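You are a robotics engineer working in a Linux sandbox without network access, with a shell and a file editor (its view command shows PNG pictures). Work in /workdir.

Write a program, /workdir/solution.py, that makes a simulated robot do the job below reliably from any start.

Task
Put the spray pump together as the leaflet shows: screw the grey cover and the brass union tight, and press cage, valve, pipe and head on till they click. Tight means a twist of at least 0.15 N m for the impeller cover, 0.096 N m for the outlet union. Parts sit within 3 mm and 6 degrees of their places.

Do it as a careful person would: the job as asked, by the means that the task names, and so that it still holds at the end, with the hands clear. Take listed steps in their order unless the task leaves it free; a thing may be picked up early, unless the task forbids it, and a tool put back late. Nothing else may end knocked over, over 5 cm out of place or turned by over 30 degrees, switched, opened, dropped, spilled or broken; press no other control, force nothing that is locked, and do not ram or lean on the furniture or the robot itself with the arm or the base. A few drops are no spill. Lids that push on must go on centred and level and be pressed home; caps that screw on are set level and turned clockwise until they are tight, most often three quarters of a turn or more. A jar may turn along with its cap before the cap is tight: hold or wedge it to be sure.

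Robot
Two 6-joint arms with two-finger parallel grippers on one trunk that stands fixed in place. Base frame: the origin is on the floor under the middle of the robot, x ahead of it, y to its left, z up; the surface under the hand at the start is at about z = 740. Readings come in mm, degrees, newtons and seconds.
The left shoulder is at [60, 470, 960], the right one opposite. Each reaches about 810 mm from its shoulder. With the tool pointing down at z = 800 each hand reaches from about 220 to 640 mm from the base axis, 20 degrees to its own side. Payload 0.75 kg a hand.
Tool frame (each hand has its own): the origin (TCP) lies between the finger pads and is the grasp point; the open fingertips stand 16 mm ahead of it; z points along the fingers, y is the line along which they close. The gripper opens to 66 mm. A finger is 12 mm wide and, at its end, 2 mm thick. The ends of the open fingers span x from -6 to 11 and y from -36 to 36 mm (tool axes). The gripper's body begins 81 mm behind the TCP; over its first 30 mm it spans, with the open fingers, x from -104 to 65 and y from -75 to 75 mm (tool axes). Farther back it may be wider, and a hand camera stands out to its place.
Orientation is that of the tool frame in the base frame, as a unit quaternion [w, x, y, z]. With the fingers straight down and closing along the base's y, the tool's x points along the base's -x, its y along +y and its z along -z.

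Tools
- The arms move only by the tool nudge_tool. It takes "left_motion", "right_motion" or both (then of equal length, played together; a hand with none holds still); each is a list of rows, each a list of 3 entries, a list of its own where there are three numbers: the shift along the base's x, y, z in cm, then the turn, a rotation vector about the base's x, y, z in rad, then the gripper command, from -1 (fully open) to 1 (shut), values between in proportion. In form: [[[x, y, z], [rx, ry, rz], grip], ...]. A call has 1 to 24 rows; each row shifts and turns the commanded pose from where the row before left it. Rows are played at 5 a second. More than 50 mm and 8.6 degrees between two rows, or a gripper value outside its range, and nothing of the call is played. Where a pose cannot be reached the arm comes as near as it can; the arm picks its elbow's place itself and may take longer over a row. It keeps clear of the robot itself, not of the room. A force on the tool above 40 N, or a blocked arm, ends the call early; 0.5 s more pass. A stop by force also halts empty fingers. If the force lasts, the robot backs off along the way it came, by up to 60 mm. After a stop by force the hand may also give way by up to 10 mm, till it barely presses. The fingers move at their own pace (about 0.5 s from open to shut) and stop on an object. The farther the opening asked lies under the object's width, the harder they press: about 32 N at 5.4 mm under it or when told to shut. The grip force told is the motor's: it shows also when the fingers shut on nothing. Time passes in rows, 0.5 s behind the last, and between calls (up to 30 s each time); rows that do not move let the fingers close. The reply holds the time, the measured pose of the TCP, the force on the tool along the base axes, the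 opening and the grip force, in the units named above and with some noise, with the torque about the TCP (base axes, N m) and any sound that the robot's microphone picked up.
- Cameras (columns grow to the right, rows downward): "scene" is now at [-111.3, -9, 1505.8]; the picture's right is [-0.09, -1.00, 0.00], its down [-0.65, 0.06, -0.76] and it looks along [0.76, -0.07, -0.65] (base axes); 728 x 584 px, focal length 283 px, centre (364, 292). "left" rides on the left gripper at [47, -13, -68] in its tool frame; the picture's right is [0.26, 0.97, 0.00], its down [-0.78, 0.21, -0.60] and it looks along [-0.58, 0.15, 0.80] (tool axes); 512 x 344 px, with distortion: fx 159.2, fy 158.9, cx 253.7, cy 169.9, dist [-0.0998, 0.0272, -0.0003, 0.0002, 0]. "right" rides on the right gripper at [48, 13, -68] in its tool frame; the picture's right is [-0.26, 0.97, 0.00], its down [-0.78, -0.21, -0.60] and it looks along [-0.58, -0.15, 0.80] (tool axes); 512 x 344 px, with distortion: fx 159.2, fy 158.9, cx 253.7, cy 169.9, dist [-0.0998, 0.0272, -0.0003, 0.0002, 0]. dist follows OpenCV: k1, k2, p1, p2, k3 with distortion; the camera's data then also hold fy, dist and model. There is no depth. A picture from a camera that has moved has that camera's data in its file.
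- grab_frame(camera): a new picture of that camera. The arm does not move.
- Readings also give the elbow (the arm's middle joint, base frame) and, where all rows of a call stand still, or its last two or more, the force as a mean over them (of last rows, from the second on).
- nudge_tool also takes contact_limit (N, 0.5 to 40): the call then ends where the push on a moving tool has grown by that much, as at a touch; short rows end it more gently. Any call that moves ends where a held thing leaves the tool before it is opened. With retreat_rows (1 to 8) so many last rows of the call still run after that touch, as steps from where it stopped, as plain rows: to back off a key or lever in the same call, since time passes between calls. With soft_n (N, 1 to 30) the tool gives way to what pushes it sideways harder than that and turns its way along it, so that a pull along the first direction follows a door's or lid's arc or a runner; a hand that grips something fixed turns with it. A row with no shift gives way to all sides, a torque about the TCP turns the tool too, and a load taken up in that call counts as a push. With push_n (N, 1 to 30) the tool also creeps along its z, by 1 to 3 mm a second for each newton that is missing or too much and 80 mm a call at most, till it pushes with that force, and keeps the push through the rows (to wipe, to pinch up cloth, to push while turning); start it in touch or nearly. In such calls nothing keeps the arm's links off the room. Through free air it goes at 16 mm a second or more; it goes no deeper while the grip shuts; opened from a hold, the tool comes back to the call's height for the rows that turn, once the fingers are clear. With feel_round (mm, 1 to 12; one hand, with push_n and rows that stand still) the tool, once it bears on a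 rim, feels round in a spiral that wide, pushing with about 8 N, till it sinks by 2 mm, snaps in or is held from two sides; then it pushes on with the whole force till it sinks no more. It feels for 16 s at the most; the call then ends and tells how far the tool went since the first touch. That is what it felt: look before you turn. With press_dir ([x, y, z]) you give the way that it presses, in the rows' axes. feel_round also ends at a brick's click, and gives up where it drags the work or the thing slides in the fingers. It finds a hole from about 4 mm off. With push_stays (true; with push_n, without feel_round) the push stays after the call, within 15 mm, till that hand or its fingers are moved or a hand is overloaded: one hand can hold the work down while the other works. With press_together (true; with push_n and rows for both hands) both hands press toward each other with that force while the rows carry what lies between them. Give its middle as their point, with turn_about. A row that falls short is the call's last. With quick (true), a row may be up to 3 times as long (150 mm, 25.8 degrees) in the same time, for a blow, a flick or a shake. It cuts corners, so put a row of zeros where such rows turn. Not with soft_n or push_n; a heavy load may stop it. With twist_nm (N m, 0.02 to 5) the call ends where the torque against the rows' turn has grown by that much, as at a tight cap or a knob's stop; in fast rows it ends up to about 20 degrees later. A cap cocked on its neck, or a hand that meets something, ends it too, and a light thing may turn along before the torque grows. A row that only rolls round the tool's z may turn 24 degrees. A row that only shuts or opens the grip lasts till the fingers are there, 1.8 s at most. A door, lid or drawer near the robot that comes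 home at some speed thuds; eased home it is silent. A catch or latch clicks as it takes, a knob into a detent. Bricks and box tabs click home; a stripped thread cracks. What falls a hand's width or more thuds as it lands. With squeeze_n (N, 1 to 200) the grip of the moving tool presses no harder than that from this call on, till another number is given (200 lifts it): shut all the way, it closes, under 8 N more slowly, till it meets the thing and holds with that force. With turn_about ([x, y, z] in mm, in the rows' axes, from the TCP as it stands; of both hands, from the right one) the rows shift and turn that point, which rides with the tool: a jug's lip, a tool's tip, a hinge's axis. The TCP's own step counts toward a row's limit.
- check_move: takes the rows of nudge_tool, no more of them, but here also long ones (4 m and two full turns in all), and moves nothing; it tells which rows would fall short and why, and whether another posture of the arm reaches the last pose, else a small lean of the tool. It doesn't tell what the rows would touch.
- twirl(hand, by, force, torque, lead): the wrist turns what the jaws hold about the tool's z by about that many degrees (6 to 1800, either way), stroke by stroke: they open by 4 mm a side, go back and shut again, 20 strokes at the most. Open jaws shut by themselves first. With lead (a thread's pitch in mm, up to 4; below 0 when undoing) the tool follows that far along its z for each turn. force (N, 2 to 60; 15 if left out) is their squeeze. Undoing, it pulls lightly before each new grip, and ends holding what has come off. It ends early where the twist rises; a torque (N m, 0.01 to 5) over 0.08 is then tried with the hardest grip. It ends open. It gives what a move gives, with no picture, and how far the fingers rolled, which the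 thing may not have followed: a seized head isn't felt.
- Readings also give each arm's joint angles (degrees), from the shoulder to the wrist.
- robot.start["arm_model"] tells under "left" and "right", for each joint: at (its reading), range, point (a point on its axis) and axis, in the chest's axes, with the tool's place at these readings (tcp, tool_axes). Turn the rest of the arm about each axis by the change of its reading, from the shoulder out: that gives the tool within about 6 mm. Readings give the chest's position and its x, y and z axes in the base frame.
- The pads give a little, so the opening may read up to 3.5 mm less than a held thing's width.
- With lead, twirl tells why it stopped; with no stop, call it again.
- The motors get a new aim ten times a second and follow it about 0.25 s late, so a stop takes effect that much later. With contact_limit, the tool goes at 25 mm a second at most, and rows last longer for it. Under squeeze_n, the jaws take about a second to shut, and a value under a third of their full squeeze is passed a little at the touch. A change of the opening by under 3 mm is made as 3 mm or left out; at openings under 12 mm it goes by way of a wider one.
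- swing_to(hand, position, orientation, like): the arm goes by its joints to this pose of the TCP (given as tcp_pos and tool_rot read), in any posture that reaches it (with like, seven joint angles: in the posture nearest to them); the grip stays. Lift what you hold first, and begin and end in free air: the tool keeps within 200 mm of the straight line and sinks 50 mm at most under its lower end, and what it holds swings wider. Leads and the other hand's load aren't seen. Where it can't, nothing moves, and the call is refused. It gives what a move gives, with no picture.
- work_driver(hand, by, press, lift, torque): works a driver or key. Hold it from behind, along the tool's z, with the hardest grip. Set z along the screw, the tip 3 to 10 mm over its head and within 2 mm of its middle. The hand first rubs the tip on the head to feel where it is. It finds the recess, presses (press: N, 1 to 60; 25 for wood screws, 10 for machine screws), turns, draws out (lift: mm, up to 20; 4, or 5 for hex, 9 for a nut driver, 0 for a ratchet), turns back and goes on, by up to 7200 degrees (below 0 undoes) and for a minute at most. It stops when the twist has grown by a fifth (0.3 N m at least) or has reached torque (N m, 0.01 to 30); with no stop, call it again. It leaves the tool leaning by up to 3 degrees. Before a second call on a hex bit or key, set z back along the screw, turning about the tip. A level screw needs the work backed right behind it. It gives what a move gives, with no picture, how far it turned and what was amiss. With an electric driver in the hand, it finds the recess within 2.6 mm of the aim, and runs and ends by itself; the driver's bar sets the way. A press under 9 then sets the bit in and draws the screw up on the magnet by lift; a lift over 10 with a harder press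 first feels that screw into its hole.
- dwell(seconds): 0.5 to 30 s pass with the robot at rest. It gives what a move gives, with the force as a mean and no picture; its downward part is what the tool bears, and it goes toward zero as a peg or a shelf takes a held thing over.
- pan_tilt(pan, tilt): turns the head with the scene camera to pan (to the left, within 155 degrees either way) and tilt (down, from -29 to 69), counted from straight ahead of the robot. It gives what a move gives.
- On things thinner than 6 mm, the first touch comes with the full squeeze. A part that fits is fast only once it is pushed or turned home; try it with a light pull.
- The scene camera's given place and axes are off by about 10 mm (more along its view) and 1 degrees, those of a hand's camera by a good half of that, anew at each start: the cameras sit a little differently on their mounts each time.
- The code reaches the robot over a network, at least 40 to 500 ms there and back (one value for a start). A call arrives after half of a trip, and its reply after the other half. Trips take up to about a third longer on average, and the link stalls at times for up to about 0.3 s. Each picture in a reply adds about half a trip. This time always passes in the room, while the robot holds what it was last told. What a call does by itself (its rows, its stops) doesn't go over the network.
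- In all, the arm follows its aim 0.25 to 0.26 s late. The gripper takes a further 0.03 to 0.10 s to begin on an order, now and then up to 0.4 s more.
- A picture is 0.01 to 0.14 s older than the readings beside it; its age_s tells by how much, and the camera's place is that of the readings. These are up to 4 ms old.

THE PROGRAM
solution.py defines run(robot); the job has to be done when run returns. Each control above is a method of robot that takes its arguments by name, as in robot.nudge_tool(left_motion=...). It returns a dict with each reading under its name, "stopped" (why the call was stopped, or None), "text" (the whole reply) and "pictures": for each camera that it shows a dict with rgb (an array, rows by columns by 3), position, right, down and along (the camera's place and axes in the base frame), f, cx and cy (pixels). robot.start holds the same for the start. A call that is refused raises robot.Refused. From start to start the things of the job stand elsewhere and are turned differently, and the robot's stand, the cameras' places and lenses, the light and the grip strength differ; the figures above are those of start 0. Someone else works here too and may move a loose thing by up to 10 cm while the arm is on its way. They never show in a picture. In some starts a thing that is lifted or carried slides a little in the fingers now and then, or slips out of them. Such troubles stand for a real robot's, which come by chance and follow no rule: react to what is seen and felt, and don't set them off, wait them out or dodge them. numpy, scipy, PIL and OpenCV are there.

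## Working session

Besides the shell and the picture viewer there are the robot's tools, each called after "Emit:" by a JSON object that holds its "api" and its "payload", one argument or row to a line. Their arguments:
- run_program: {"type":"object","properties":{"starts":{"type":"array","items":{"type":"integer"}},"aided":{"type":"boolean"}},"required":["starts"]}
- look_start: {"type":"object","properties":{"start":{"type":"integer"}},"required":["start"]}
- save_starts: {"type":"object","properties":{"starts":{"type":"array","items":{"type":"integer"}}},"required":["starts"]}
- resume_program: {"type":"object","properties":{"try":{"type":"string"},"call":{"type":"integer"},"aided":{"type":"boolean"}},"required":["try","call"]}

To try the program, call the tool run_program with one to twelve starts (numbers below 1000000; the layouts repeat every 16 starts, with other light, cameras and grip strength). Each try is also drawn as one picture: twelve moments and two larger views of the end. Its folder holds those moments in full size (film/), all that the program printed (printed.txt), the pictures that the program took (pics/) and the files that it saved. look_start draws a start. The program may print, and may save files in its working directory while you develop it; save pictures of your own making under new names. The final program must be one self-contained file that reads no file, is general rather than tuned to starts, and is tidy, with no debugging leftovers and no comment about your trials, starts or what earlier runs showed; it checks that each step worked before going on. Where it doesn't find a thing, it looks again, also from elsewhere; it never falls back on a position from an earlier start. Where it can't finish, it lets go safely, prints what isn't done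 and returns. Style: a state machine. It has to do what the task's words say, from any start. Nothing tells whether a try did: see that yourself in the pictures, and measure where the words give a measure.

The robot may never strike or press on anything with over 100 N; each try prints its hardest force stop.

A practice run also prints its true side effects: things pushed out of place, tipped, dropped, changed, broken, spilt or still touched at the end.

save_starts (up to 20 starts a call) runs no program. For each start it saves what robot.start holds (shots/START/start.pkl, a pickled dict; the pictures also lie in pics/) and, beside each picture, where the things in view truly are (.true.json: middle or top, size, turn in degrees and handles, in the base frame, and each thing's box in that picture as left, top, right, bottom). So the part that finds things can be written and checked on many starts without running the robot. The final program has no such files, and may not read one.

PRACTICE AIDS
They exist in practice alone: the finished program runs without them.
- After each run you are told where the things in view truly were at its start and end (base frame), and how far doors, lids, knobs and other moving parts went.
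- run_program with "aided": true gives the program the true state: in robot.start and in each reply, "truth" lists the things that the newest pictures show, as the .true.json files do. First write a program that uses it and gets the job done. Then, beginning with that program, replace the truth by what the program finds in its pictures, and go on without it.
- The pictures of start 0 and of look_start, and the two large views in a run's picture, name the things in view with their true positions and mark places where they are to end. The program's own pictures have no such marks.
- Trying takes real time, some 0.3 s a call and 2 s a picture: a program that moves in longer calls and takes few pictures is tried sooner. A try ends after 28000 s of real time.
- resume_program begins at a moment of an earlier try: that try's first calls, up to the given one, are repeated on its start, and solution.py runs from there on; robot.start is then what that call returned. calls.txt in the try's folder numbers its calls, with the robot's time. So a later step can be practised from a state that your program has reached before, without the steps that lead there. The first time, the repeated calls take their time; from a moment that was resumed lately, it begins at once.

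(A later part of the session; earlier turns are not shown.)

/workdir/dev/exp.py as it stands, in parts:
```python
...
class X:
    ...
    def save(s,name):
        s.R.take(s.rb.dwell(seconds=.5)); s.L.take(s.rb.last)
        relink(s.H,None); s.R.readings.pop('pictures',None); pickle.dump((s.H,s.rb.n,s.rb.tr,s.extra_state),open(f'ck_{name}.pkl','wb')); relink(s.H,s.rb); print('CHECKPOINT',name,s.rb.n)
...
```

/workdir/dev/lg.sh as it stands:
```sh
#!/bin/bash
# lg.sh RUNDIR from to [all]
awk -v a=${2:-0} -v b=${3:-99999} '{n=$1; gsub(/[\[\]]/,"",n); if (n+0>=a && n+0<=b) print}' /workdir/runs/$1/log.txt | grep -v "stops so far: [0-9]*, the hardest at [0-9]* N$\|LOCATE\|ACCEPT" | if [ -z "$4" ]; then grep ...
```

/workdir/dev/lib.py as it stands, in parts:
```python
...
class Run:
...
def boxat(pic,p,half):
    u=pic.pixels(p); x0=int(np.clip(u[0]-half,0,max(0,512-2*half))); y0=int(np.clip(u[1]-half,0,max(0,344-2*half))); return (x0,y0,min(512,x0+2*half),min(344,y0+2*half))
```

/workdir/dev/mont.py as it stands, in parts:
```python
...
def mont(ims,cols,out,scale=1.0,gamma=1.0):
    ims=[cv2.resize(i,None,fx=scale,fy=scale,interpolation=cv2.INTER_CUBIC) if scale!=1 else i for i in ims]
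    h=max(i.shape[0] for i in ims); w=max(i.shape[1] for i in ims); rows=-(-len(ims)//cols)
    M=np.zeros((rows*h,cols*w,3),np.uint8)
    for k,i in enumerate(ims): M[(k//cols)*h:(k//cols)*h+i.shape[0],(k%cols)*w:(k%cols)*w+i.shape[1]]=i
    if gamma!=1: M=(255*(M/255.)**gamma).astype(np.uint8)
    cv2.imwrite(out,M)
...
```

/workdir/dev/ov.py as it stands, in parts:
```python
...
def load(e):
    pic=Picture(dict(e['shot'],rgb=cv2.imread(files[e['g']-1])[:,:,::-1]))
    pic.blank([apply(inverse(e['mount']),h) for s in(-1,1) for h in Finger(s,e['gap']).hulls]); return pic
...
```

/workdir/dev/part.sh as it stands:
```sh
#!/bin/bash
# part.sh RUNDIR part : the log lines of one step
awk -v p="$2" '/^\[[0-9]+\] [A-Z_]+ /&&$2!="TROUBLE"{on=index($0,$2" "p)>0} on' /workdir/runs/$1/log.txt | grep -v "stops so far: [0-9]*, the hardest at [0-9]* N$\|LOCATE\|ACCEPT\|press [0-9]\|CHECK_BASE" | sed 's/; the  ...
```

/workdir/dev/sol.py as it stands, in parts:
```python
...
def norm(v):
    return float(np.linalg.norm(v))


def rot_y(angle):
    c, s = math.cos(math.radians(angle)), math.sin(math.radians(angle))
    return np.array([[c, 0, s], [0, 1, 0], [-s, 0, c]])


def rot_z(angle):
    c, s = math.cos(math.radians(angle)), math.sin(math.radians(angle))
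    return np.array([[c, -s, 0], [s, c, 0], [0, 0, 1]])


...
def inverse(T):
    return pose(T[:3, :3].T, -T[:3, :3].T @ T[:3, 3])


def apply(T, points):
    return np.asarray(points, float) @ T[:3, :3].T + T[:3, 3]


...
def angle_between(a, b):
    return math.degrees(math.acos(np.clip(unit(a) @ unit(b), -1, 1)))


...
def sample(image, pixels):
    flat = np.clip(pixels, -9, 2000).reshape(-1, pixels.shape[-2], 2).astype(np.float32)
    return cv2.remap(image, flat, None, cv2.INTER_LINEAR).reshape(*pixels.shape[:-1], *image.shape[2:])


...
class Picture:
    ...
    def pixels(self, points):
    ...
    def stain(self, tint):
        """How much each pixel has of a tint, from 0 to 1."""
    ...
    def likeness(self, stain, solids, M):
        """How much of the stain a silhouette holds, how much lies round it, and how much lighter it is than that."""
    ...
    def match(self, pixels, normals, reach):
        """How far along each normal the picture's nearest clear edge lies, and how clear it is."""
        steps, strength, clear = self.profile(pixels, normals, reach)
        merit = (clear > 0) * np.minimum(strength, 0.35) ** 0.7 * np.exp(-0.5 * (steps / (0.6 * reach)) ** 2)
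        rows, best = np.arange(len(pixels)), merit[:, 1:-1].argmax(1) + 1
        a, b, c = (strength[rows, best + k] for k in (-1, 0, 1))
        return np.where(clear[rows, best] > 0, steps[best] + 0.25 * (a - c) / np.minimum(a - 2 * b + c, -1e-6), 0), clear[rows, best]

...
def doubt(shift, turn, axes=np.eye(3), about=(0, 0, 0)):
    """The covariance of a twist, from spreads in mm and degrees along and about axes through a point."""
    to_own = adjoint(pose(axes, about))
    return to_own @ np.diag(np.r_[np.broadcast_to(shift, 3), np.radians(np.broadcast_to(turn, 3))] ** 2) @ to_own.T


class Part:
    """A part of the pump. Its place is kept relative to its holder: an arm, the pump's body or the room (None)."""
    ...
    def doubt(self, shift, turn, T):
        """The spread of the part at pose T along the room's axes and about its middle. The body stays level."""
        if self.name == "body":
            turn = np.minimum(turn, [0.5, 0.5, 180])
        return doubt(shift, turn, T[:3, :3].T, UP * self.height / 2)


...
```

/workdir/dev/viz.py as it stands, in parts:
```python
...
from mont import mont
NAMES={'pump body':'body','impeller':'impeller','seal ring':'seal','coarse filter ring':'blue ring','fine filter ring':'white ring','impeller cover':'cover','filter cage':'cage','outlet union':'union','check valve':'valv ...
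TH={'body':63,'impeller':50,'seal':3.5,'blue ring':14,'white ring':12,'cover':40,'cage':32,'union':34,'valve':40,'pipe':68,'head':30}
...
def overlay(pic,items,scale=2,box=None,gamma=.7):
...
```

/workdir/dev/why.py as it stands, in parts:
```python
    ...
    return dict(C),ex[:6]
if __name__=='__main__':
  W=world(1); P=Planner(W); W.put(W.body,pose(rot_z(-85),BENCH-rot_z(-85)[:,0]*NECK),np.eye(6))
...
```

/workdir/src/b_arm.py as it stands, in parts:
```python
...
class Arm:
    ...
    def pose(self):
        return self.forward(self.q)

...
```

```bash
cd /workdir; cat > dev/tab.py <<'E'
import re,glob,sys,numpy as np
from collections import defaultdict
D=defaultdict(list)
for pat in sys.argv[1:]:
  for f in sorted(glob.glob('/workdir/runs/%s_start*/log.txt'%pat)):
    for l in open(f):
        m=re.match(r'\[(\d+)\] ASSESS ([a-z ]+) est\[([^\]]*)\]/(\d+) true\[([^\]]*)\]/(\d+)\s*(\(old\))?$',l)
        if m:
            e,t=np.array(m[3].split(),float),np.array(m[5].split(),float)
            D[m[2]].append((round(t[2]),e[2]-t[2],np.hypot(*e[:2]),int(m[4]),int(m[6])))
for k,v in D.items():
    for h in sorted({x[0] for x in v}):
        w=np.array([x for x in v if x[0]==h]); print('%-10s true %3d n=%2d  err %+.1f..%+.1f  off max %.1f tilt est max %d true max %d'%(k,h,len(w),w[:,1].min(),w[:,1].max(),w[:,2].max(),w[:,3].max(),w[:,4].max()))
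E
python3 dev/tab.py 050 053; grep -c PUSH runs/05[03]_start*/log.txt | grep -v ":0"; grep -h " PUSH" runs/05[03]_start*/log.txt | awk '{print $3}' | sort | uniq -c;  f(){ dev/lg.sh 053_start$1 $2 $3 | grep -v "CHECK_BASE\|RECOVER\|FETCH" | cut -c1-140; echo; }; f 33 1160 1660
```

```text
impeller   true  16 n=25  err -1.2..+3.0  off max 0.9 tilt est max 2 true max 0
seal       true  52 n=31  err +0.6..+3.1  off max 1.9 tilt est max 4 true max 0
seal       true  59 n= 2  err -2.2..+0.6  off max 14.9 tilt est max 19 true max 20
cover      true  55 n=21  err +0.4..+2.0  off max 1.3 tilt est max 3 true max 0
cover      true  60 n=20  err -0.8..+1.3  off max 1.0 tilt est max 3 true max 0
cover      true  61 n= 1  err +0.5..+0.5  off max 1.1 tilt est max 3 true max 0
blue ring  true  68 n=20  err -0.5..+1.3  off max 1.6 tilt est max 3 true max 0
white ring true  82 n=20  err -0.8..+0.9  off max 1.5 tilt est max 3 true max 0
cage       true  68 n=20  err -1.3..+1.4  off max 1.3 tilt est max 2 true max 0
union      true  45 n= 1  err +5.8..+5.8  off max 1.3 tilt est max 2 true max 180
union      true  47 n=19  err -0.5..+2.4  off max 3.6 tilt est max 6 true max 0
union      true  50 n= 1  err +1.4..+1.4  off max 10.0 tilt est max 31 true max 143
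union      true  52 n= 1  err -4.5..-4.5  off max 1.5 tilt est max 0 true max 64
union      true  53 n=19  err -0.8..+1.8  off max 3.3 tilt est max 7 true max 0
valve      true  69 n= 9  err -2.3..+0.0  off max 1.6 tilt est max 2 true max 2
valve      true  70 n=10  err -2.4..-0.4  off max 1.9 tilt est max 3 true max 5
pipe       true  97 n=17  err -1.1..+1.0  off max 1.9 tilt est max 2 true max 1
pipe       true  98 n= 2  err -1.4..-0.9  off max 1.8 tilt est max 2 true max 1
head       true 154 n=17  err -1.5..+0.9  off max 2.4 tilt est max 6 true max 2
head       true 155 n= 1  err -0.6..-0.6  off max 4.4 tilt est max 1 true max 2
head       true 158 n= 1  err -0.1..-0.1  off max 1.9 tilt est max 4 true max 6
head       true 159 n= 1  err -0.7..-0.7  off max 6.3 tilt est max 13 true max 18
head       true 164 n= 1  err -0.4..-0.4  off max 3.3 tilt est max 13 true max 19
runs/050_start38/log.txt:1
runs/050_start44/log.txt:1
runs/053_start33/log.txt:4
runs/053_start51/log.txt:2
runs/053_start54/log.txt:2
runs/053_start62/log.txt:1
runs/053_start63/log.txt:1
      3 head
      1 impeller
      8 seal
[1202] held gap 24.6 F -1.0 est[0.2 -0.7 49.3]/4 true[-1.3 0.2 50]/176 pad[3.2 -1.2 16.2] axis[17 9 -54] unio 0.85/40/1.1 body 0.83/111/1.3
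[1208] jump union 3.2/3 est[-0.2 -1.4 50.2]/3 true[0 -0.1 45]/180 unio 0.70/58/1.7
[1210] ASSESS union est[-0.3 -1.3 50.8]/2 true[0 -0.1 45]/180
[1210] SCREW union t=2426
[1213] jump union 3.3/4 est[0.6 1.5 49.4]/4 true[0 -0.1 45]/180 unio 0.69/59/1.5
[1215] jump union 3.9/7 est[-1 0.3 45.7]/4 true[0 -0.1 45]/180 unio 0.80/56/1.6
[1324] UNSCREW union t=2697
[1379] jump union 3.3/6 est[-0.7 0.2 45.9]/7 true[0.3 0.5 45]/180 unio 0.69/50/1.5
[1402] hold right slant 0 cost 1 direct 16
[1404] jump union 3.4/11 est[-2.1 -0.5 48.5]/5 true[-0.2 0.9 45]/180 unio 0.98/56/2.1
[1417] took gap 24.4 F 2.7 pad[0.1 -0.2 13.2] axis[-0 0 -57] unio 0.63/38/0.4
[1419] held gap 24.4 F -3.1 est[-1.5 -3 87.6]/6 true[-1.5 -2.9 84]/179 pad[-0.1 0.1 13.5] axis[-1 1 -57] unio 0.56/38/0.8
[1419] INSERT union t=2877
[1421] adopt union est[-1.5 2 93.1]/34 true[0.5 4.1 89]/174
[1421] held gap 24.4 F 0.0 est[-1.2 2.1 93.3]/34 true[0.5 4.1 89]/174 pad[0.8 -0.6 12.1] axis[31 -0 -48] unio 0.62/41/1.4 body 0.79/164/0.9
[1421] TROUBLE insert a pose is out of reach
[1423] held gap 24.4 F -1.6 est[-2.2 1.4 128.4]/32 true[0.5 3.1 123]/174 pad[1.5 -0.1 11.5] axis[29 -3 -49] unio 0.72/40/1.5
[1425] held gap 24.4 F -1.9 est[390 -208 805]/31/-138 true[397 -206 799]/174/-149 pad[1.7 0.1 11.1] axis[27 -3 -50] unio 0.65/39/0.7
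[1429] touch F [-3.8 -2.6 11.3] short by [0.7 0.2 7.2]
[1439] adopt union est[394 -208 756]/3/119 true[395 -208 757]/180/-148
[1439] ASSESS union est[394 -208 756]/3/119 true[395 -208 757]/180/-148
[1439] hold right slant 0 cost 1 direct 16
[1441] jump union 4.2/2 est[391 -210 759]/3/82 true[395 -208 757]/180/-148 unio 0.85/60/2.1
[1455] took gap 24.2 F 2.0 pad[-0.6 1.3 13.8] axis[1 1 -57] unio 0.48/38/0.7
[1456] ! stopped in row 6 (right hand): the held thing left the tool
[1457] TROUBLE fetch the right arm was stopped (stopped in row 6 (right hand): the held thing left the tool
[1466] adopt union est[390 -215 759]/87/-86 true[395 -208 757]/180/-149
[1466] ASSESS union est[390 -215 759]/87/-86 true[395 -208 757]/180/-149
[1466] hold right slant -40 cost 17 direct 16
[1470] adopt union est[391 -209 758]/93/-88 true[395 -208 757]/180/-149
[1483] took gap 24.2 F 3.4 pad[0.3 0 13.3] axis[36 0 -44] unio 0.37/36/0.7
[1485] held gap 24.2 F -3.8 est[390 -207 797]/92/-87 true[393 -206 797]/179/-148 pad[0.4 -0.5 13.4] axis[36 -0 -45] unio 0.35/35/0.9
[1485] INSERT union t=2998
[1488] held gap 24.2 F -0.1 est[26.5 -13.8 89.5]/1 true[26.5 -11.9 91]/87 pad[0.7 -0.8 13.4] axis[35 -0 -45] unio 0.34/38/0.6 body 0.74/130/
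[1491] jump union 4.7/6 est[2.4 1.3 77.1]/6 true[-1.5 2.1 75]/88 unio 0.69/36/2.1
[1516] touch F [-1.4 -2.3 4.7] short by [0.3 0.2 3.7]
[1517] held gap 24.2 F 4.7 est[-0.2 0.2 55.7]/1 true[-5.5 2.1 52]/84 pad[5 -0.1 8.4] axis[38 7 -42] unio 0.67/37/0.6 body 0.81/111/0.9
[1525] jump union 4.0/1 est[1.1 1 47.6]/0 true[0.5 0.1 52]/64 unio 0.47/57/2.5
[1525] ASSESS union est[1.1 1 47.5]/0 true[0.5 0.1 52]/64
[1525] SCREW union t=3064
[1530] adopt union est[-2.3 0.9 49.6]/26 true[0.5 0.1 52]/64
[1569] jump body 4.7/0 est[287 4 771]/1/-81 true[288 3 771]/0/-81 body 0.81/145/3.1
[1569] unseen union unio 0.36/55/2.8
[1574] unseen union unio 0.09/51/0.1
[1576] unseen union unio 0.33/57/3.1
[1578] TROUBLE screw the fingers do not close on it
[1585] unseen union unio 0.51/56/1.5
[1587] unseen union unio 0.40/55/2.4
[1590] unseen union unio 0.16/58/0.9
[1590] TROUBLE locate it is not to be seen at its seat
[1598] adopt union est[330 -84 749]/89/-87 true[331 -85 753]/90/-86
[1598] ASSESS union est[330 -84 749]/89/-87 true[331 -85 753]/90/-86
[1598] hold right slant -50 cost 21 direct 16
[1614] took gap 24.2 F 2.2 pad[3.4 0 14.2] axis[45 0 -35] unio 0.80/38/0.4
[1616] held gap 24.2 F -3.5 est[326 -86 790]/91/-85 true[328 -86 791]/90/-86 pad[3.7 -0.2 14.9] axis[45 -2 -36] unio 0.88/37/1.5
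[1616] INSERT union t=3241
[1619] held gap 24.2 F 0.4 est[331 -65 844]/1/-44 true[333 -65 844]/2/161 pad[3.7 0.1 14.3] axis[44 -3 -37] unio 0.70/37/0.9 body 0.81/137/1
[1646] touch F [3.1 -1.8 4.2] short by [0.6 0.4 1.9]
[1647] held gap 24.2 F 4.2 est[-0.6 1.1 53.2]/1 true[0.2 0.9 53]/2 pad[4.8 0.5 13] axis[43 -5 -37] unio 0.77/35/1.2 body 0.84/121/1.6
[1655] ASSESS union est[-0.6 -0.9 53.3]/1 true[-0 -0 53]/0
[1655] SCREW union t=3308
```

```bash
cd /workdir; f(){ dev/lg.sh 053_start$1 $2 $3 | grep -v "CHECK_BASE\|RECOVER\|FETCH" | cut -c1-140; echo; }; f 33 1085 1170 | grep -i "unio"; cat dev/lib.py; cat dev/ov.py
```

```text
[1086] held gap 24.9 F -3.9 est[530 -169 786]/77/-108 true[532 -165 787]/101/83 pad[1.6 -0.7 14.3] axis[41 -1 -40] unio 0.76/39/1.1
[1086] INSERT union t=2228
[1089] held gap 25.1 F 0.2 est[337 -50 852]/1/-133 true[342 -49 852]/174/-2 pad[1.5 -1 13.8] axis[41 -1 -40] unio 0.55/41/0.8 body 0.82/135/
[1115] held gap 24.9 F 6.0 est[-1.8 -0.9 55.2]/2 true[0.7 0.2 55]/176 pad[1.6 -1.6 13.4] axis[41 1 -40] unio 0.64/41/0.9 body 0.86/119/0.4
[1130] held gap 24.9 F 6.3 est[-0.6 0.7 56]/1 true[1.7 1.2 56]/172 pad[1.7 -1.9 13.2] axis[41 3 -39] unio 0.54/42/0.6 body 0.87/141/0.6
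[1136] adopt union est[-10.2 -0.1 53]/31 true[-7.3 0.2 50]/143
[1138] ASSESS union est[-10 0.9 51.4]/31 true[-7.3 0.2 50]/143
[1153] took gap 25.5 F 3.3 pad[2.4 -0.6 13.9] axis[11 0 -56] unio 0.60/45/1.0
[1155] jump union 0.7/9 est[-10 -1.5 85.5]/39 true[-8.3 -1.8 85]/144 unio 0.82/41/1.5
[1155] held gap 25.5 F -2.9 est[-10 -1.4 85.7]/39 true[-8.3 -1.8 85]/144 pad[2.5 -0.9 14.9] axis[18 6 -54] unio 0.82/41/1.5
[1155] INSERT union t=2341
[1157] held gap 25.5 F 0.0 est[19.9 0.4 89.3]/1 true[19.7 1.2 89]/176 pad[2.7 -1.1 15.2] axis[18 6 -54] unio 0.73/42/0.3 body 0.66/144/0.7
from viz import *
import pickle,glob,json
class Run:
    def __init__(s,run):
        s.d=d='/workdir/runs/'+run; s.log=pickle.load(open(d+'/log.pkl','rb'))
        s.files=sorted([f for f in glob.glob(d+'/pics/*.png') if not f.split('/')[-1].startswith('000_')],key=lambda f:int(f.split('/')[-1].split('_')[0]))
        if len(s.files)==s.log[-1]['g']+1: s.files=s.files[1:]
    def at(s,c): return next(e for e in s.log if e['n']>=c)
    def pic(s,e,balance=True):
        pic=Picture(dict(e['shot'],rgb=cv2.imread(s.files[e['g']-1])[:,:,::-1]))
        pic.blank([apply(inverse(e['mount']),h) for k in(-1,1) for h in Finger(k,e['gap']).hulls])
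        if balance: pic.balance(e['cam'])
        return pic
def boxat(pic,p,half):
    u=pic.pixels(p); x0=int(np.clip(u[0]-half,0,max(0,512-2*half))); y0=int(np.clip(u[1]-half,0,max(0,344-2*half))); return (x0,y0,min(512,x0+2*half),min(344,y0+2*half))
"ov.py RUN part half call [call..]: crops round a part: plain + overlay of the best fits, at the first picture from each call on"
from viz import *
import pickle,glob,json
run,name,half=sys.argv[1],sys.argv[2].replace('_',' '),int(sys.argv[3]); d='/workdir/runs/'+run
log=pickle.load(open(d+'/log.pkl','rb')); files=sorted(glob.glob(d+'/pics/*.png'))
files=[f for f in files if f.endswith(("left.png","right.png")) and not f.split("/")[-1].startswith("000_")]; files.sort(key=lambda f:int(f.split('/')[-1].split('_')[0]))
files=files[-log[-1]['g']:] if len(files)==log[-1]['g']+1 else files
ims=[]; plain='plain' in sys.argv
def load(e):
    pic=Picture(dict(e['shot'],rgb=cv2.imread(files[e['g']-1])[:,:,::-1]))
    pic.blank([apply(inverse(e['mount']),h) for s in(-1,1) for h in Finger(s,e['gap']).hulls]); return pic
for c in [int(a) for a in sys.argv[4:] if a.isdigit()]:
    e=next(e for e in log if e['n']>=c); pic=load(e); tc=inverse(e['cam'])
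    Ms={n:(e['fits'][n][0] if n in e['fits'] else tc@T) for n,T in e['parts'].items()}
    for n in e['fits']: Ms.setdefault(n,e['fits'][n][0])
    u=pic.pixels(apply(Ms[name],[0,0,TH[name]/2])) if name in Ms else np.array([256,172])
    x0=int(np.clip(u[0]-half,0,max(0,512-2*half))); y0=int(np.clip(u[1]-half,0,max(0,344-2*half))); box=(x0,y0,min(512,x0+2*half),min(344,y0+2*half))
    sc=max(1,round(170/half))
    items=[(SHAPES[n],M,[(SHAPES[m],N) for m,N in Ms.items() if m!=n]) for n,M in Ms.items() if n in e['fits']]
    a=overlay(pic,[],sc,box); b=overlay(pic,items,sc,box)
    f=e['fits'].get(name); cv2.putText(b,'%d %s'%(e['n'],'%.2f/%.0f'%f[1:3] if f else ''),(3,12),0,.45,(0,255,255),1)
    ims+=[a,b] if plain else [b]
mont(ims,4,'/workdir/pics/m.png')
```

```bash
cd /workdir; dev/lg.sh 053_start33 1040 1086 | grep -i unio | cut -c1-130; python3 dev/ov.py 053_start33 union 30 1064 1070 1086 1089 1598 1616 1619 1647 plain
```

```text
[1049] CHECK_BASE union t=2160
[1057] adopt union est[528 -169 759]/91/-111 true[535 -162 753]/100/82
[1057] ASSESS union est[528 -169 759]/91/-111 true[535 -162 753]/100/82
[1057] FETCH union t=2184
[1059] jump union 8.4/8 est[532 -167 752]/83/-110 true[535 -162 753]/100/82 unio 0.75/57/2.9
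[1084] jump union 0.6/5 est[532 -167 752]/77/-109 true[535 -163 753]/100/82 unio 0.54/37/1.4
[1084] took gap 24.9 F 1.4 pad[1.6 -0.2 15.2] axis[40 -0 -40] unio 0.54/37/1.4
[1086] held gap 24.9 F -3.9 est[530 -169 786]/77/-108 true[532 -165 787]/101/83 pad[1.6 -0.7 14.3] axis[41 -1 -40] unio 0.76/39/1.
[1086] INSERT union t=2228
```

View /workdir/pics/m.png

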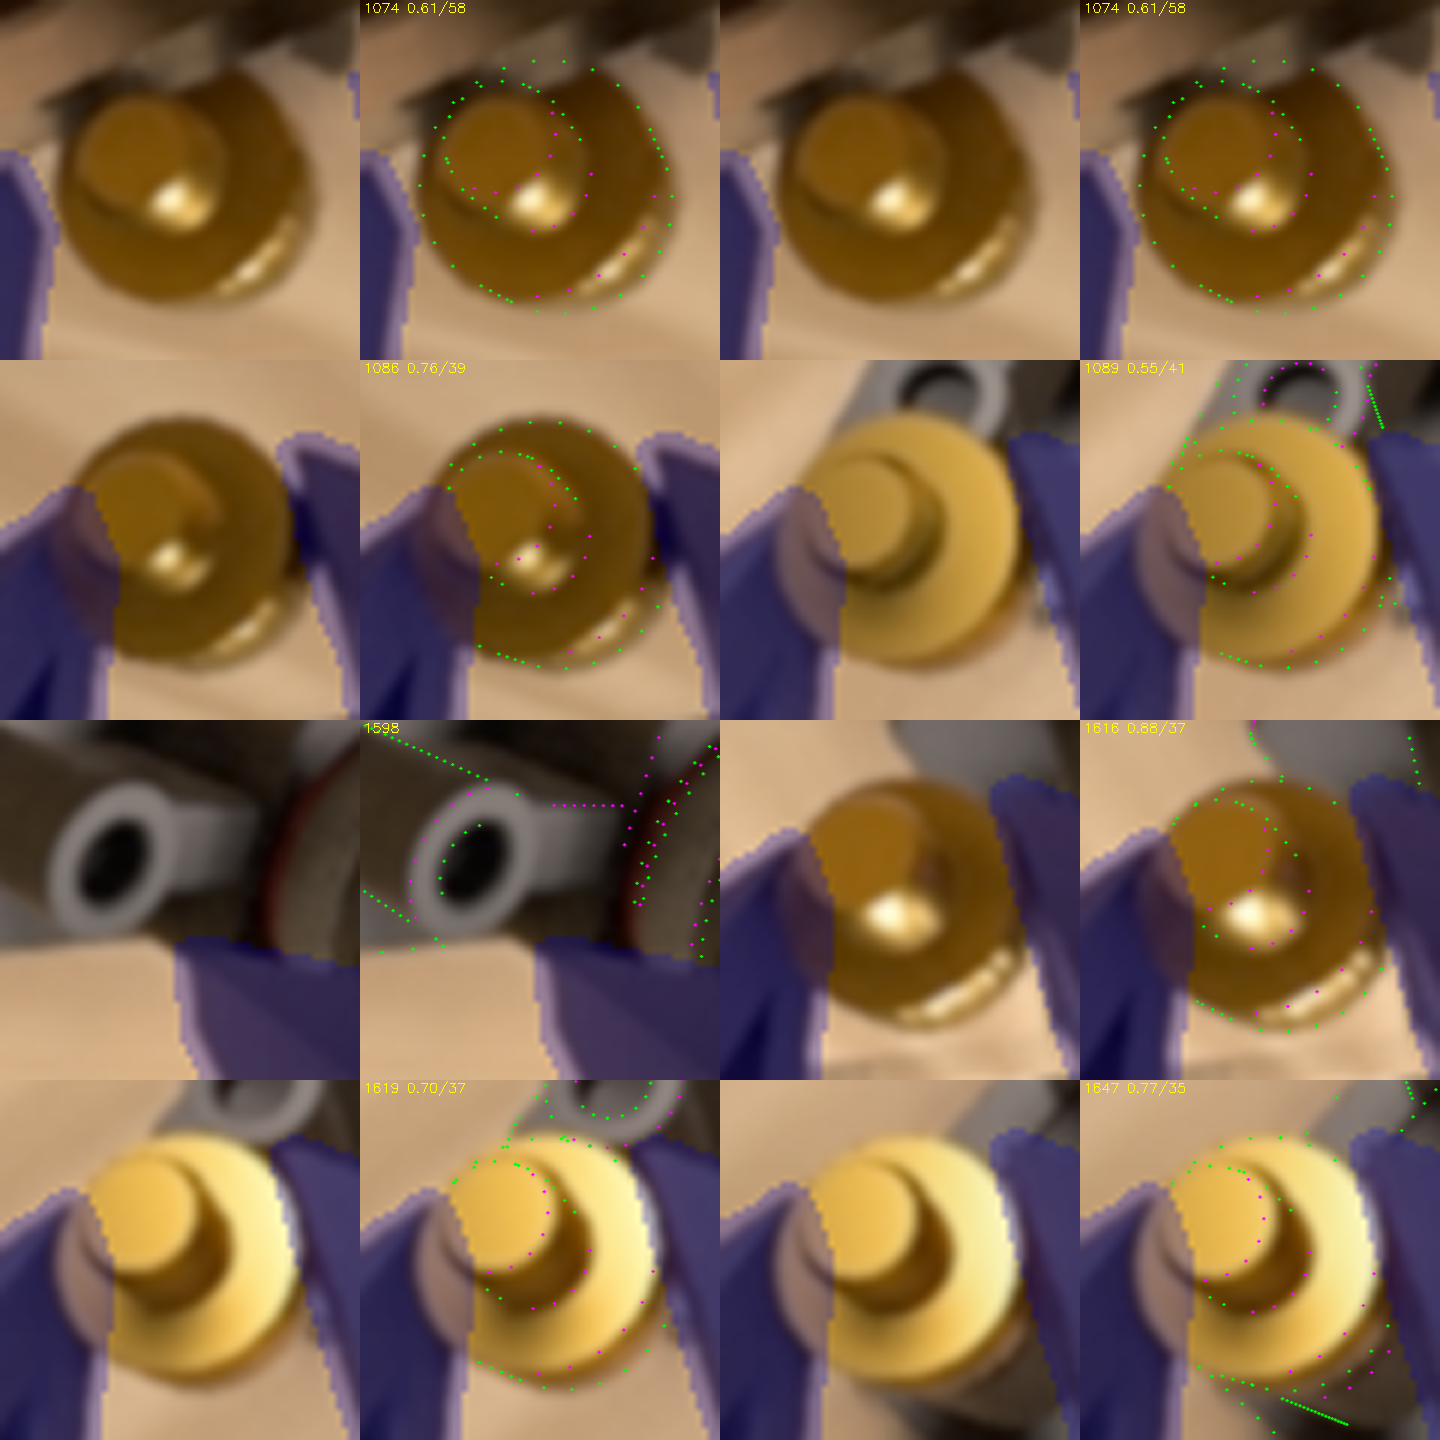

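```bash
cd /workdir/dev; sed -n '138,224p' ../src/d_sight.py; cat > usides.py <<'E'
from lib import *
import os
def sides(runs):
  for run in runs:
    R=Run(run)
    for e in R.log:
        t=next((x for x in e['truth'] or [] if x['name']=='outlet union'),None)
        if t is None or 'union' not in e['parts'] or t['tilt']<60 or t['tilt']>130: continue
        T=e['parts']['union']; c=apply(T,[0,0,17])
        if norm(c-t['centre'])>16 or t['centre'][2]>770: continue
        eye=e['cam'][:3,3]; a=angle_between(T[:3,2],eye-c); d=norm(eye-c); M=inverse(e['cam'])@T
        if abs(a-90)>40 or d>200 or angle_between(apply(M,[0,0,17]),UP)>50: continue
        ta=(rot_z(t['yaw']-90)@rot_y(t['tilt']))[:,2]
        yield R,e,T,a,d,angle_between(ta,T[:3,2])
if __name__=='__main__':
    ims=[]
    for run in ['053_start33','053_start39','053_start58','050_start37']:
      for R,e,T,a,d,err in sorted(sides([run]),key=lambda s:s[4]+2*abs(s[3]-90))[:4]:
        pic=R.pic(e); M=inverse(e['cam'])@T; im=overlay(pic,[],5,boxat(pic,apply(M,[0,0,17]),30)); cv2.putText(im,'%d a%.0f d%.0f e%.0f'%(e['n'],a,d,err),(3,14),0,.5,(0,255,255),1); ims.append(im)
    mont(ims,4,'/workdir/pics/m.png')
E
python3 usides.py
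```

```text
        gain = np.stack([(self.pixels(seen[keep] + 0.01 * axis) - pixels) / 0.01 for axis in M[:3, :3].T], -1)
        normals = unit(np.einsum("nij,nj->ni", gain, tangents[keep])[:, ::-1] * [1, -1])
        normals *= np.where(np.einsum("ni,nij,nj->n", normals, gain, outward[keep]) < 0, -1, 1)[:, None]
        gain = np.einsum("ni,nij->nj", normals, gain)
        return points[keep], pixels, normals, np.c_[gain, np.cross(points[keep], gain)], weights[keep]

    def profile(self, pixels, normals, reach):
        """Steps along the normals, how much the picture changes at each, and how clear an edge peaks there (0 to 1)."""
        steps = np.arange(-reach - 1, reach + 1.01, 0.5)
        across, along = normals[:, None], normals[:, None, ::-1] * [-1, 1]
        probes = pixels[:, None] + across * steps[:, None]
        change = sum(sample(self.tones, probes + 0.6 * across + k * along) - sample(self.tones, probes - 0.6 * across + k * along)
                     for k in (-1, 0, 1)) / 3
        strength = np.linalg.norm(change, axis=2) * (sample(self.free, probes) > 0.99)
        before, at, after = strength[:, :-2], strength[:, 1:-1], strength[:, 2:]
        peaks = (at > before) & (at >= after) & (before > 0) & (after > 0)
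        return steps, strength, np.pad(peaks * np.clip((at - 0.025) / 0.08, 0, 1), ((0, 0), (1, 1)))

    def match(self, pixels, normals, reach):
        """How far along each normal the picture's nearest clear edge lies, and how clear it is."""
        steps, strength, clear = self.profile(pixels, normals, reach)
        merit = (clear > 0) * np.minimum(strength, 0.35) ** 0.7 * np.exp(-0.5 * (steps / (0.6 * reach)) ** 2)
        rows, best = np.arange(len(pixels)), merit[:, 1:-1].argmax(1) + 1
        a, b, c = (strength[rows, best + k] for k in (-1, 0, 1))
        return np.where(clear[rows, best] > 0, steps[best] + 0.25 * (a - c) / np.minimum(a - 2 * b + c, -1e-6), 0), clear[rows, best]

    def search(self, solids, M, spread, others=()):
        """The twist within the spread whose shift lays the outline best on the picture's edges."""
        points, _, normals, gain, weights = self.outline(solids, M, others)
        if len(points) < 8:
            return np.zeros(6)
        variances, axes = np.linalg.eigh(spread[:3, :3])
        axes = axes * np.sqrt(np.maximum(variances, 1e-9))
        counts = 3 * np.sqrt(((gain[:, :3] @ axes) ** 2).mean(0)) / 1.1
        counts = np.round(counts / max(1, (np.prod(2 * counts + 1) / 5000) ** (1 / 3))).astype(int)
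        grid = np.stack(np.meshgrid(*[np.arange(-n, n + 1) * 3 / max(n, 1) for n in counts]), -1).reshape(-1, 3)
        grid = grid[np.linalg.norm(grid, axis=1) < 3.3]
        some = slice(None, None, max(1, len(points) // 90))
        pixels = self.pixels(apply(M, points[some] + (grid @ axes.T)[:, None]))
        slope = sum(sample(self.slopes[k], pixels) * normals[some, k:k + 1] for k in (0, 1))
        edgy = np.where(sample(self.free, pixels) > 0.99, np.minimum(np.linalg.norm(slope, axis=2), 0.15) / 0.15, 0.25)
        merit = edgy @ weights[some] / weights[some].sum() - 0.01 * (grid ** 2).sum(1)
        return spread[:, :3] @ np.linalg.solve(spread[:3, :3], axes @ grid[merit.argmax()])

    def explore(self, solids, M, spread, others, twist):
        """The best of many twists about a first one, each rated by the edges that lie along the outline's normals."""
        _, pixels, normals, gain, weights = self.outline(solids, M @ from_twist(twist), others)
        if len(pixels) < 8:
            return twist
        some = slice(None, None, max(1, len(pixels) // 70))
        steps, _, clear = self.profile(pixels[some], normals[some], 10)
        gain, weights, prior = gain[some], weights[some] / weights[some].sum(), np.linalg.inv(spread + 1e-9 * np.eye(6))
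        cloud = np.linalg.cholesky(np.linalg.inv(prior / 1.4 ** 2 + gain.T @ (gain * weights[:, None]) / 2.0 ** 2)).T
        best = twist[None]
        for width, scatter, kept in ((1.3, 1.0, 30), (0.9, 0.3, 10), (0.7, 0.12, 1)):
            edgy = (clear[:, None] * np.exp(-0.5 * ((steps[:, None] - steps) / width) ** 2)).max(2)
            tries = np.vstack([best, np.resize(best, SCATTER.shape) + scatter * SCATTER @ cloud])
            at = np.clip(((tries - twist) @ gain.T - steps[0]) * 2 + 0.5, 0, len(steps) - 1).astype(int)
            merit = edgy[np.arange(len(gain)), at] @ weights - 0.012 * ((tries @ prior) * tries).sum(1)
            best = tries[np.argsort(-merit)[:kept]]
        return best[0]

    def fit(self, solids, M, spread, others=(), twist=None):
        """Fits solids that are believed at M, within a spread, to the picture's edges."""
        if twist is None:
            twist = self.explore(solids, M, spread, others, self.search(solids, M, spread, others))
        prior = np.zeros((9, 9))
        prior[:6, :6] = np.linalg.inv(spread + 1e-9 * np.eye(6))
        prior[6:, 6:] = np.diag(1 / np.array([0.3, 0.15, 0.15]) ** 2)
        for reach in (2.5, 2, 2, 2):
            _, pixels, normals, gain, weights = self.outline(solids, M @ from_twist(twist), others)
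            if len(pixels) < 8:
                return Fit(M, 0.0, 0.0, 0.0, np.zeros((6, 6)), np.zeros(6))
            offsets, clear = self.match(pixels, normals, reach)
            J, wanted, x = np.c_[gain, weights == 1, normals], offsets + gain @ twist, np.r_[twist, 0, 0, 0]
            for _ in range(4):
                trust = clear * weights / (1 + ((wanted - J @ x) / (0.3 * reach)) ** 2) ** 2 / 0.7 ** 2
                H, pull = J.T @ (J * trust[:, None]), J.T @ (trust * wanted)
                x = np.linalg.solve(H + prior, pull)
            twist = x[:6]
        blur = H[:6, 6:] @ np.linalg.inv((H + prior)[6:, 6:])
        agreement = (clear * (np.abs(wanted - J @ x) < 0.8)) @ weights / weights.sum()
        return Fit(M @ from_twist(twist), agreement, weights.sum(), math.sqrt(twist @ prior[:6, :6] @ twist),
                   H[:6, :6] - blur @ H[6:, :6], pull[:6] - blur @ pull[6:])


Fit = namedtuple("Fit", "pose agreement size surprise information pull")
```

View /workdir/pics/m.png

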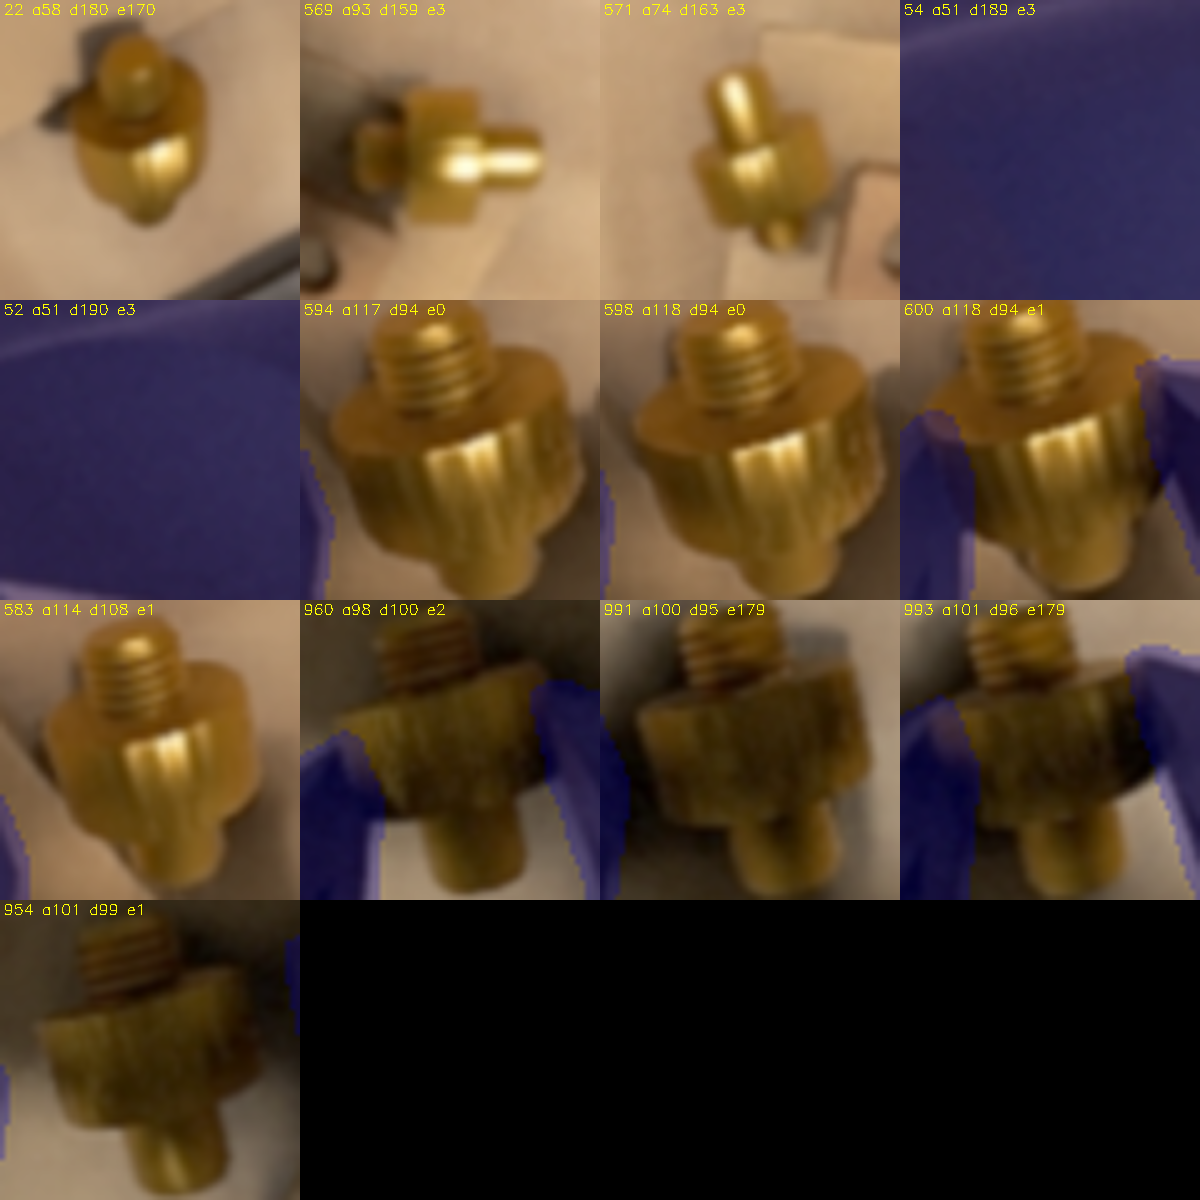

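```bash
cd /workdir/dev; cat > uflip.py <<'E'
from usides import *
p=Part('union',None); FL=pose(rot_y(180),[0,0,30.3]); rows=[]
def stubs(pic,M):
    "stain along the axis beyond the short stub's end, at both ends"
    st=pic.stain('yellow'); out=[]
    for zs in ((-3.2,-2.4,-1.6),(31.9,32.7,33.5)):
        P=np.array([(x,y,z) for z in zs for x,y in((0,0),(1.5,0),(-1.5,0),(0,1.5),(0,-1.5))])
        out.append(sample(st,pic.pixels(apply(M,P))).mean())
    return out[1]-out[0]
for R,e,T,a,d,err in sides([os.path.basename(x) for x in sorted(glob.glob('/workdir/runs/05[03]_start*'))]):
    pic=R.pic(e); M=inverse(e['cam'])@T
    if sample(pic.free,pic.pixels(apply(M,[[0,0,-4],[0,0,17],[0,0,35]]))).min()<.99: continue
    f=[pic.fit(p.solids,N,p.doubt(2.5,6,e['cam']@N)) for N in (M,M@FL)]
    lk=[pic.likeness(pic.stain('yellow'),p.solids,g.pose) for g in f]
    rows.append((abs(a-90),d,f[0].agreement,f[0].agreement-f[1].agreement,lk[0][0]-lk[0][1]-lk[1][0]+lk[1][1],stubs(pic,f[0].pose),-stubs(pic,f[1].pose),int(R.d[-2:]),e['n']))
r=np.array(rows); np.save('uflip.npy',r); np.set_printoptions(precision=2)
for lo,hi in((0,12),(12,25),(25,40)):
  for d0,d1 in((0,135),(135,200)):
    s=r[(r[:,0]>=lo)&(r[:,0]<hi)&(r[:,1]>=d0)&(r[:,1]<d1)]
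    if len(s): print((lo,hi),(d0,d1),len(s),*['%s %s'%(n,np.percentile(s[:,k],[0,10,50])) for n,k in(('agree',3),('like',4),('stub',5),('stubflipped',6))])
E
time python3 uflip.py
```

```text
(0, 12) (0, 135) 17 agree [-0.02  0.08  0.19] like [0.05 0.06 0.09] stub [0.62 0.73 0.94] stubflipped [-1.   -0.87 -0.71]
(0, 12) (135, 200) 39 agree [-0.09  0.16  0.23] like [-0.03  0.02  0.05] stub [-0.88  0.01  0.52] stubflipped [-1.   -0.96  0.23]
(12, 25) (0, 135) 11 agree [0.06 0.09 0.19] like [0.06 0.06 0.08] stub [0.09 0.27 0.71] stubflipped [-1.   -0.71 -0.14]
(12, 25) (135, 200) 32 agree [-0.24  0.08  0.19] like [-0.04  0.    0.04] stub [-0.81 -0.2   0.43] stubflipped [-0.89 -0.77  0.11]
(25, 40) (0, 135) 22 agree [0.06 0.1  0.16] like [0.03 0.05 0.09] stub [-0.04  0.05  0.66] stubflipped [-0.8  -0.1   0.02]
(25, 40) (135, 200) 11 agree [-0.12  0.01  0.13] like [-0.04 -0.01  0.04] stub [-0.16 -0.08  0.16] stubflipped [-0.58 -0.24 -0.01]
real	0m10.152s
user	0m19.704s
sys	0m0.204s
```

```bash
cd /workdir/dev; python3 -c "
import numpy as np; np.set_printoptions(precision=2,suppress=True,linewidth=200)
r=np.load('uflip.npy'); print(r[r[:,3]+r[:,4]<0.08])"; f(){ ./lg.sh 053_start$1 $2 $3 | grep -v "CHECK_BASE\|RECOVER\|FETCH" | cut -c1-150; echo; }; for s in 54 51 62; do grep -n " PUSH head" ../runs/053_start$s/log.txt; done; grep " PUSH head" ../runs/05[03]*/log.txt; ./part.sh 053_start54 head 150 | tail -22
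```

```text
[[ 11.51 160.44   0.46  -0.09   0.05   0.89   0.75  36.   575.  ]
 [  0.23  94.92   0.59  -0.02   0.05   0.62  -0.86  36.   629.  ]
 [ 21.25 165.83   0.62   0.05  -0.01   0.68  -0.2   36.   647.  ]
 [ 31.68 180.45   0.62  -0.12  -0.04   0.02  -0.24  33.    22.  ]
 [ 19.39 162.08   0.6   -0.19  -0.03  -0.81  -0.89  51.   571.  ]
 [ 14.35 161.87   0.56  -0.24  -0.04  -0.37  -0.26  51.   573.  ]
 [  0.34 161.48   0.35  -0.04  -0.03  -0.    -0.    63.   613.  ]
 [ 28.22 164.56   0.34   0.01  -0.01  -0.08  -0.01  63.   615.  ]]
341:[1286] PUSH head t=2128 cpu=210
357:[1319] PUSH head t=2181 cpu=213
../runs/050_start38/log.txt:[1077] PUSH head t=1661 cpu=105
../runs/053_start54/log.txt:[1286] PUSH head t=2128 cpu=210
../runs/053_start54/log.txt:[1319] PUSH head t=2181 cpu=213
[1228] hold right slant -20 cost 5 direct 25.5
[1245] took gap 36.4 F 3.8 pad[-0.1 0.2 26] axis[21 0 -53] head 0.79/34/0.7
[1247] held gap 36.4 F -2.8 est[372 -215 791]/64/-20 true[371 -221 792]/64/41 pad[0.6 -0.8 27.1] axis[20 0 -53] head 0.82/34/1.6
[1247] INSERT head t=2069
[1249] held gap 36.4 F 1.0 est[-20.9 5.6 194]/2 true[-22 3.3 196]/1 pad[0.9 -0.7 26.5] axis[21 1 -53] head 0.97/34/0.9 body 0.65/92/1.7 pipe 0.51/57/1
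[1269] touch F [1 1.8 4.5] short by [0.6 0.8 3.7]
[1270] held gap 36.4 F 4.5 est[1.4 1.1 164.9]/1 true[2 -0.7 167]/2 pad[0.8 -0.6 26.3] axis[23 -0 -52] head 1.00/34/0.2 body 0.78/23/0.2 pipe 0.00/0/0.
[1284] jump head 1.2/14 est[2.7 3.1 163.5]/14 true[3 3.3 164]/19 head 0.78/61/2.2
[1286] ASSESS head est[2.1 2.6 163.6]/13 true[3 3.3 164]/19
[1286] PUSH head t=2128
[1298] jump head 1.2/5 est[2.7 3.5 162]/19 true[3 3.3 163]/19 head 0.89/38/1.0
[1304] touch F [1.9 2.6 7] short by [0.7 -0.2 3.9]
[1312] ! r4 the force on the tool passed its limit at 40 N (the readings are from after the stop)
[1317] jump head 7.4/3 est[-1.3 4.1 155.8]/3 true[-4 -0.7 159]/18 head 0.58/69/3.3
[1319] jump head 6.5/10 est[-6.4 0.3 157.9]/13 true[-4 -0.7 159]/18 head 0.72/66/3.0
[1319] ASSESS head est[-6.3 0.4 158.3]/13 true[-4 -0.7 159]/18
[1319] PUSH head t=2181
[1321] jump head 2.8/5 est[-3.8 -0.5 157.6]/16 true[-4 -0.7 159]/18 head 0.74/45/1.4
[1328] touch F [3.8 3.5 10] short by [1.9 1.3 6.1]
[1334] ! heard: snap
[1340] jump head 1.8/6 est[-0.9 0.7 152.9]/4 true[-0 0.3 154]/0 head 0.84/65/1.2
[1340] ASSESS head est[-0.8 0.8 153.2]/4 true[-0 0.3 154]/0
```

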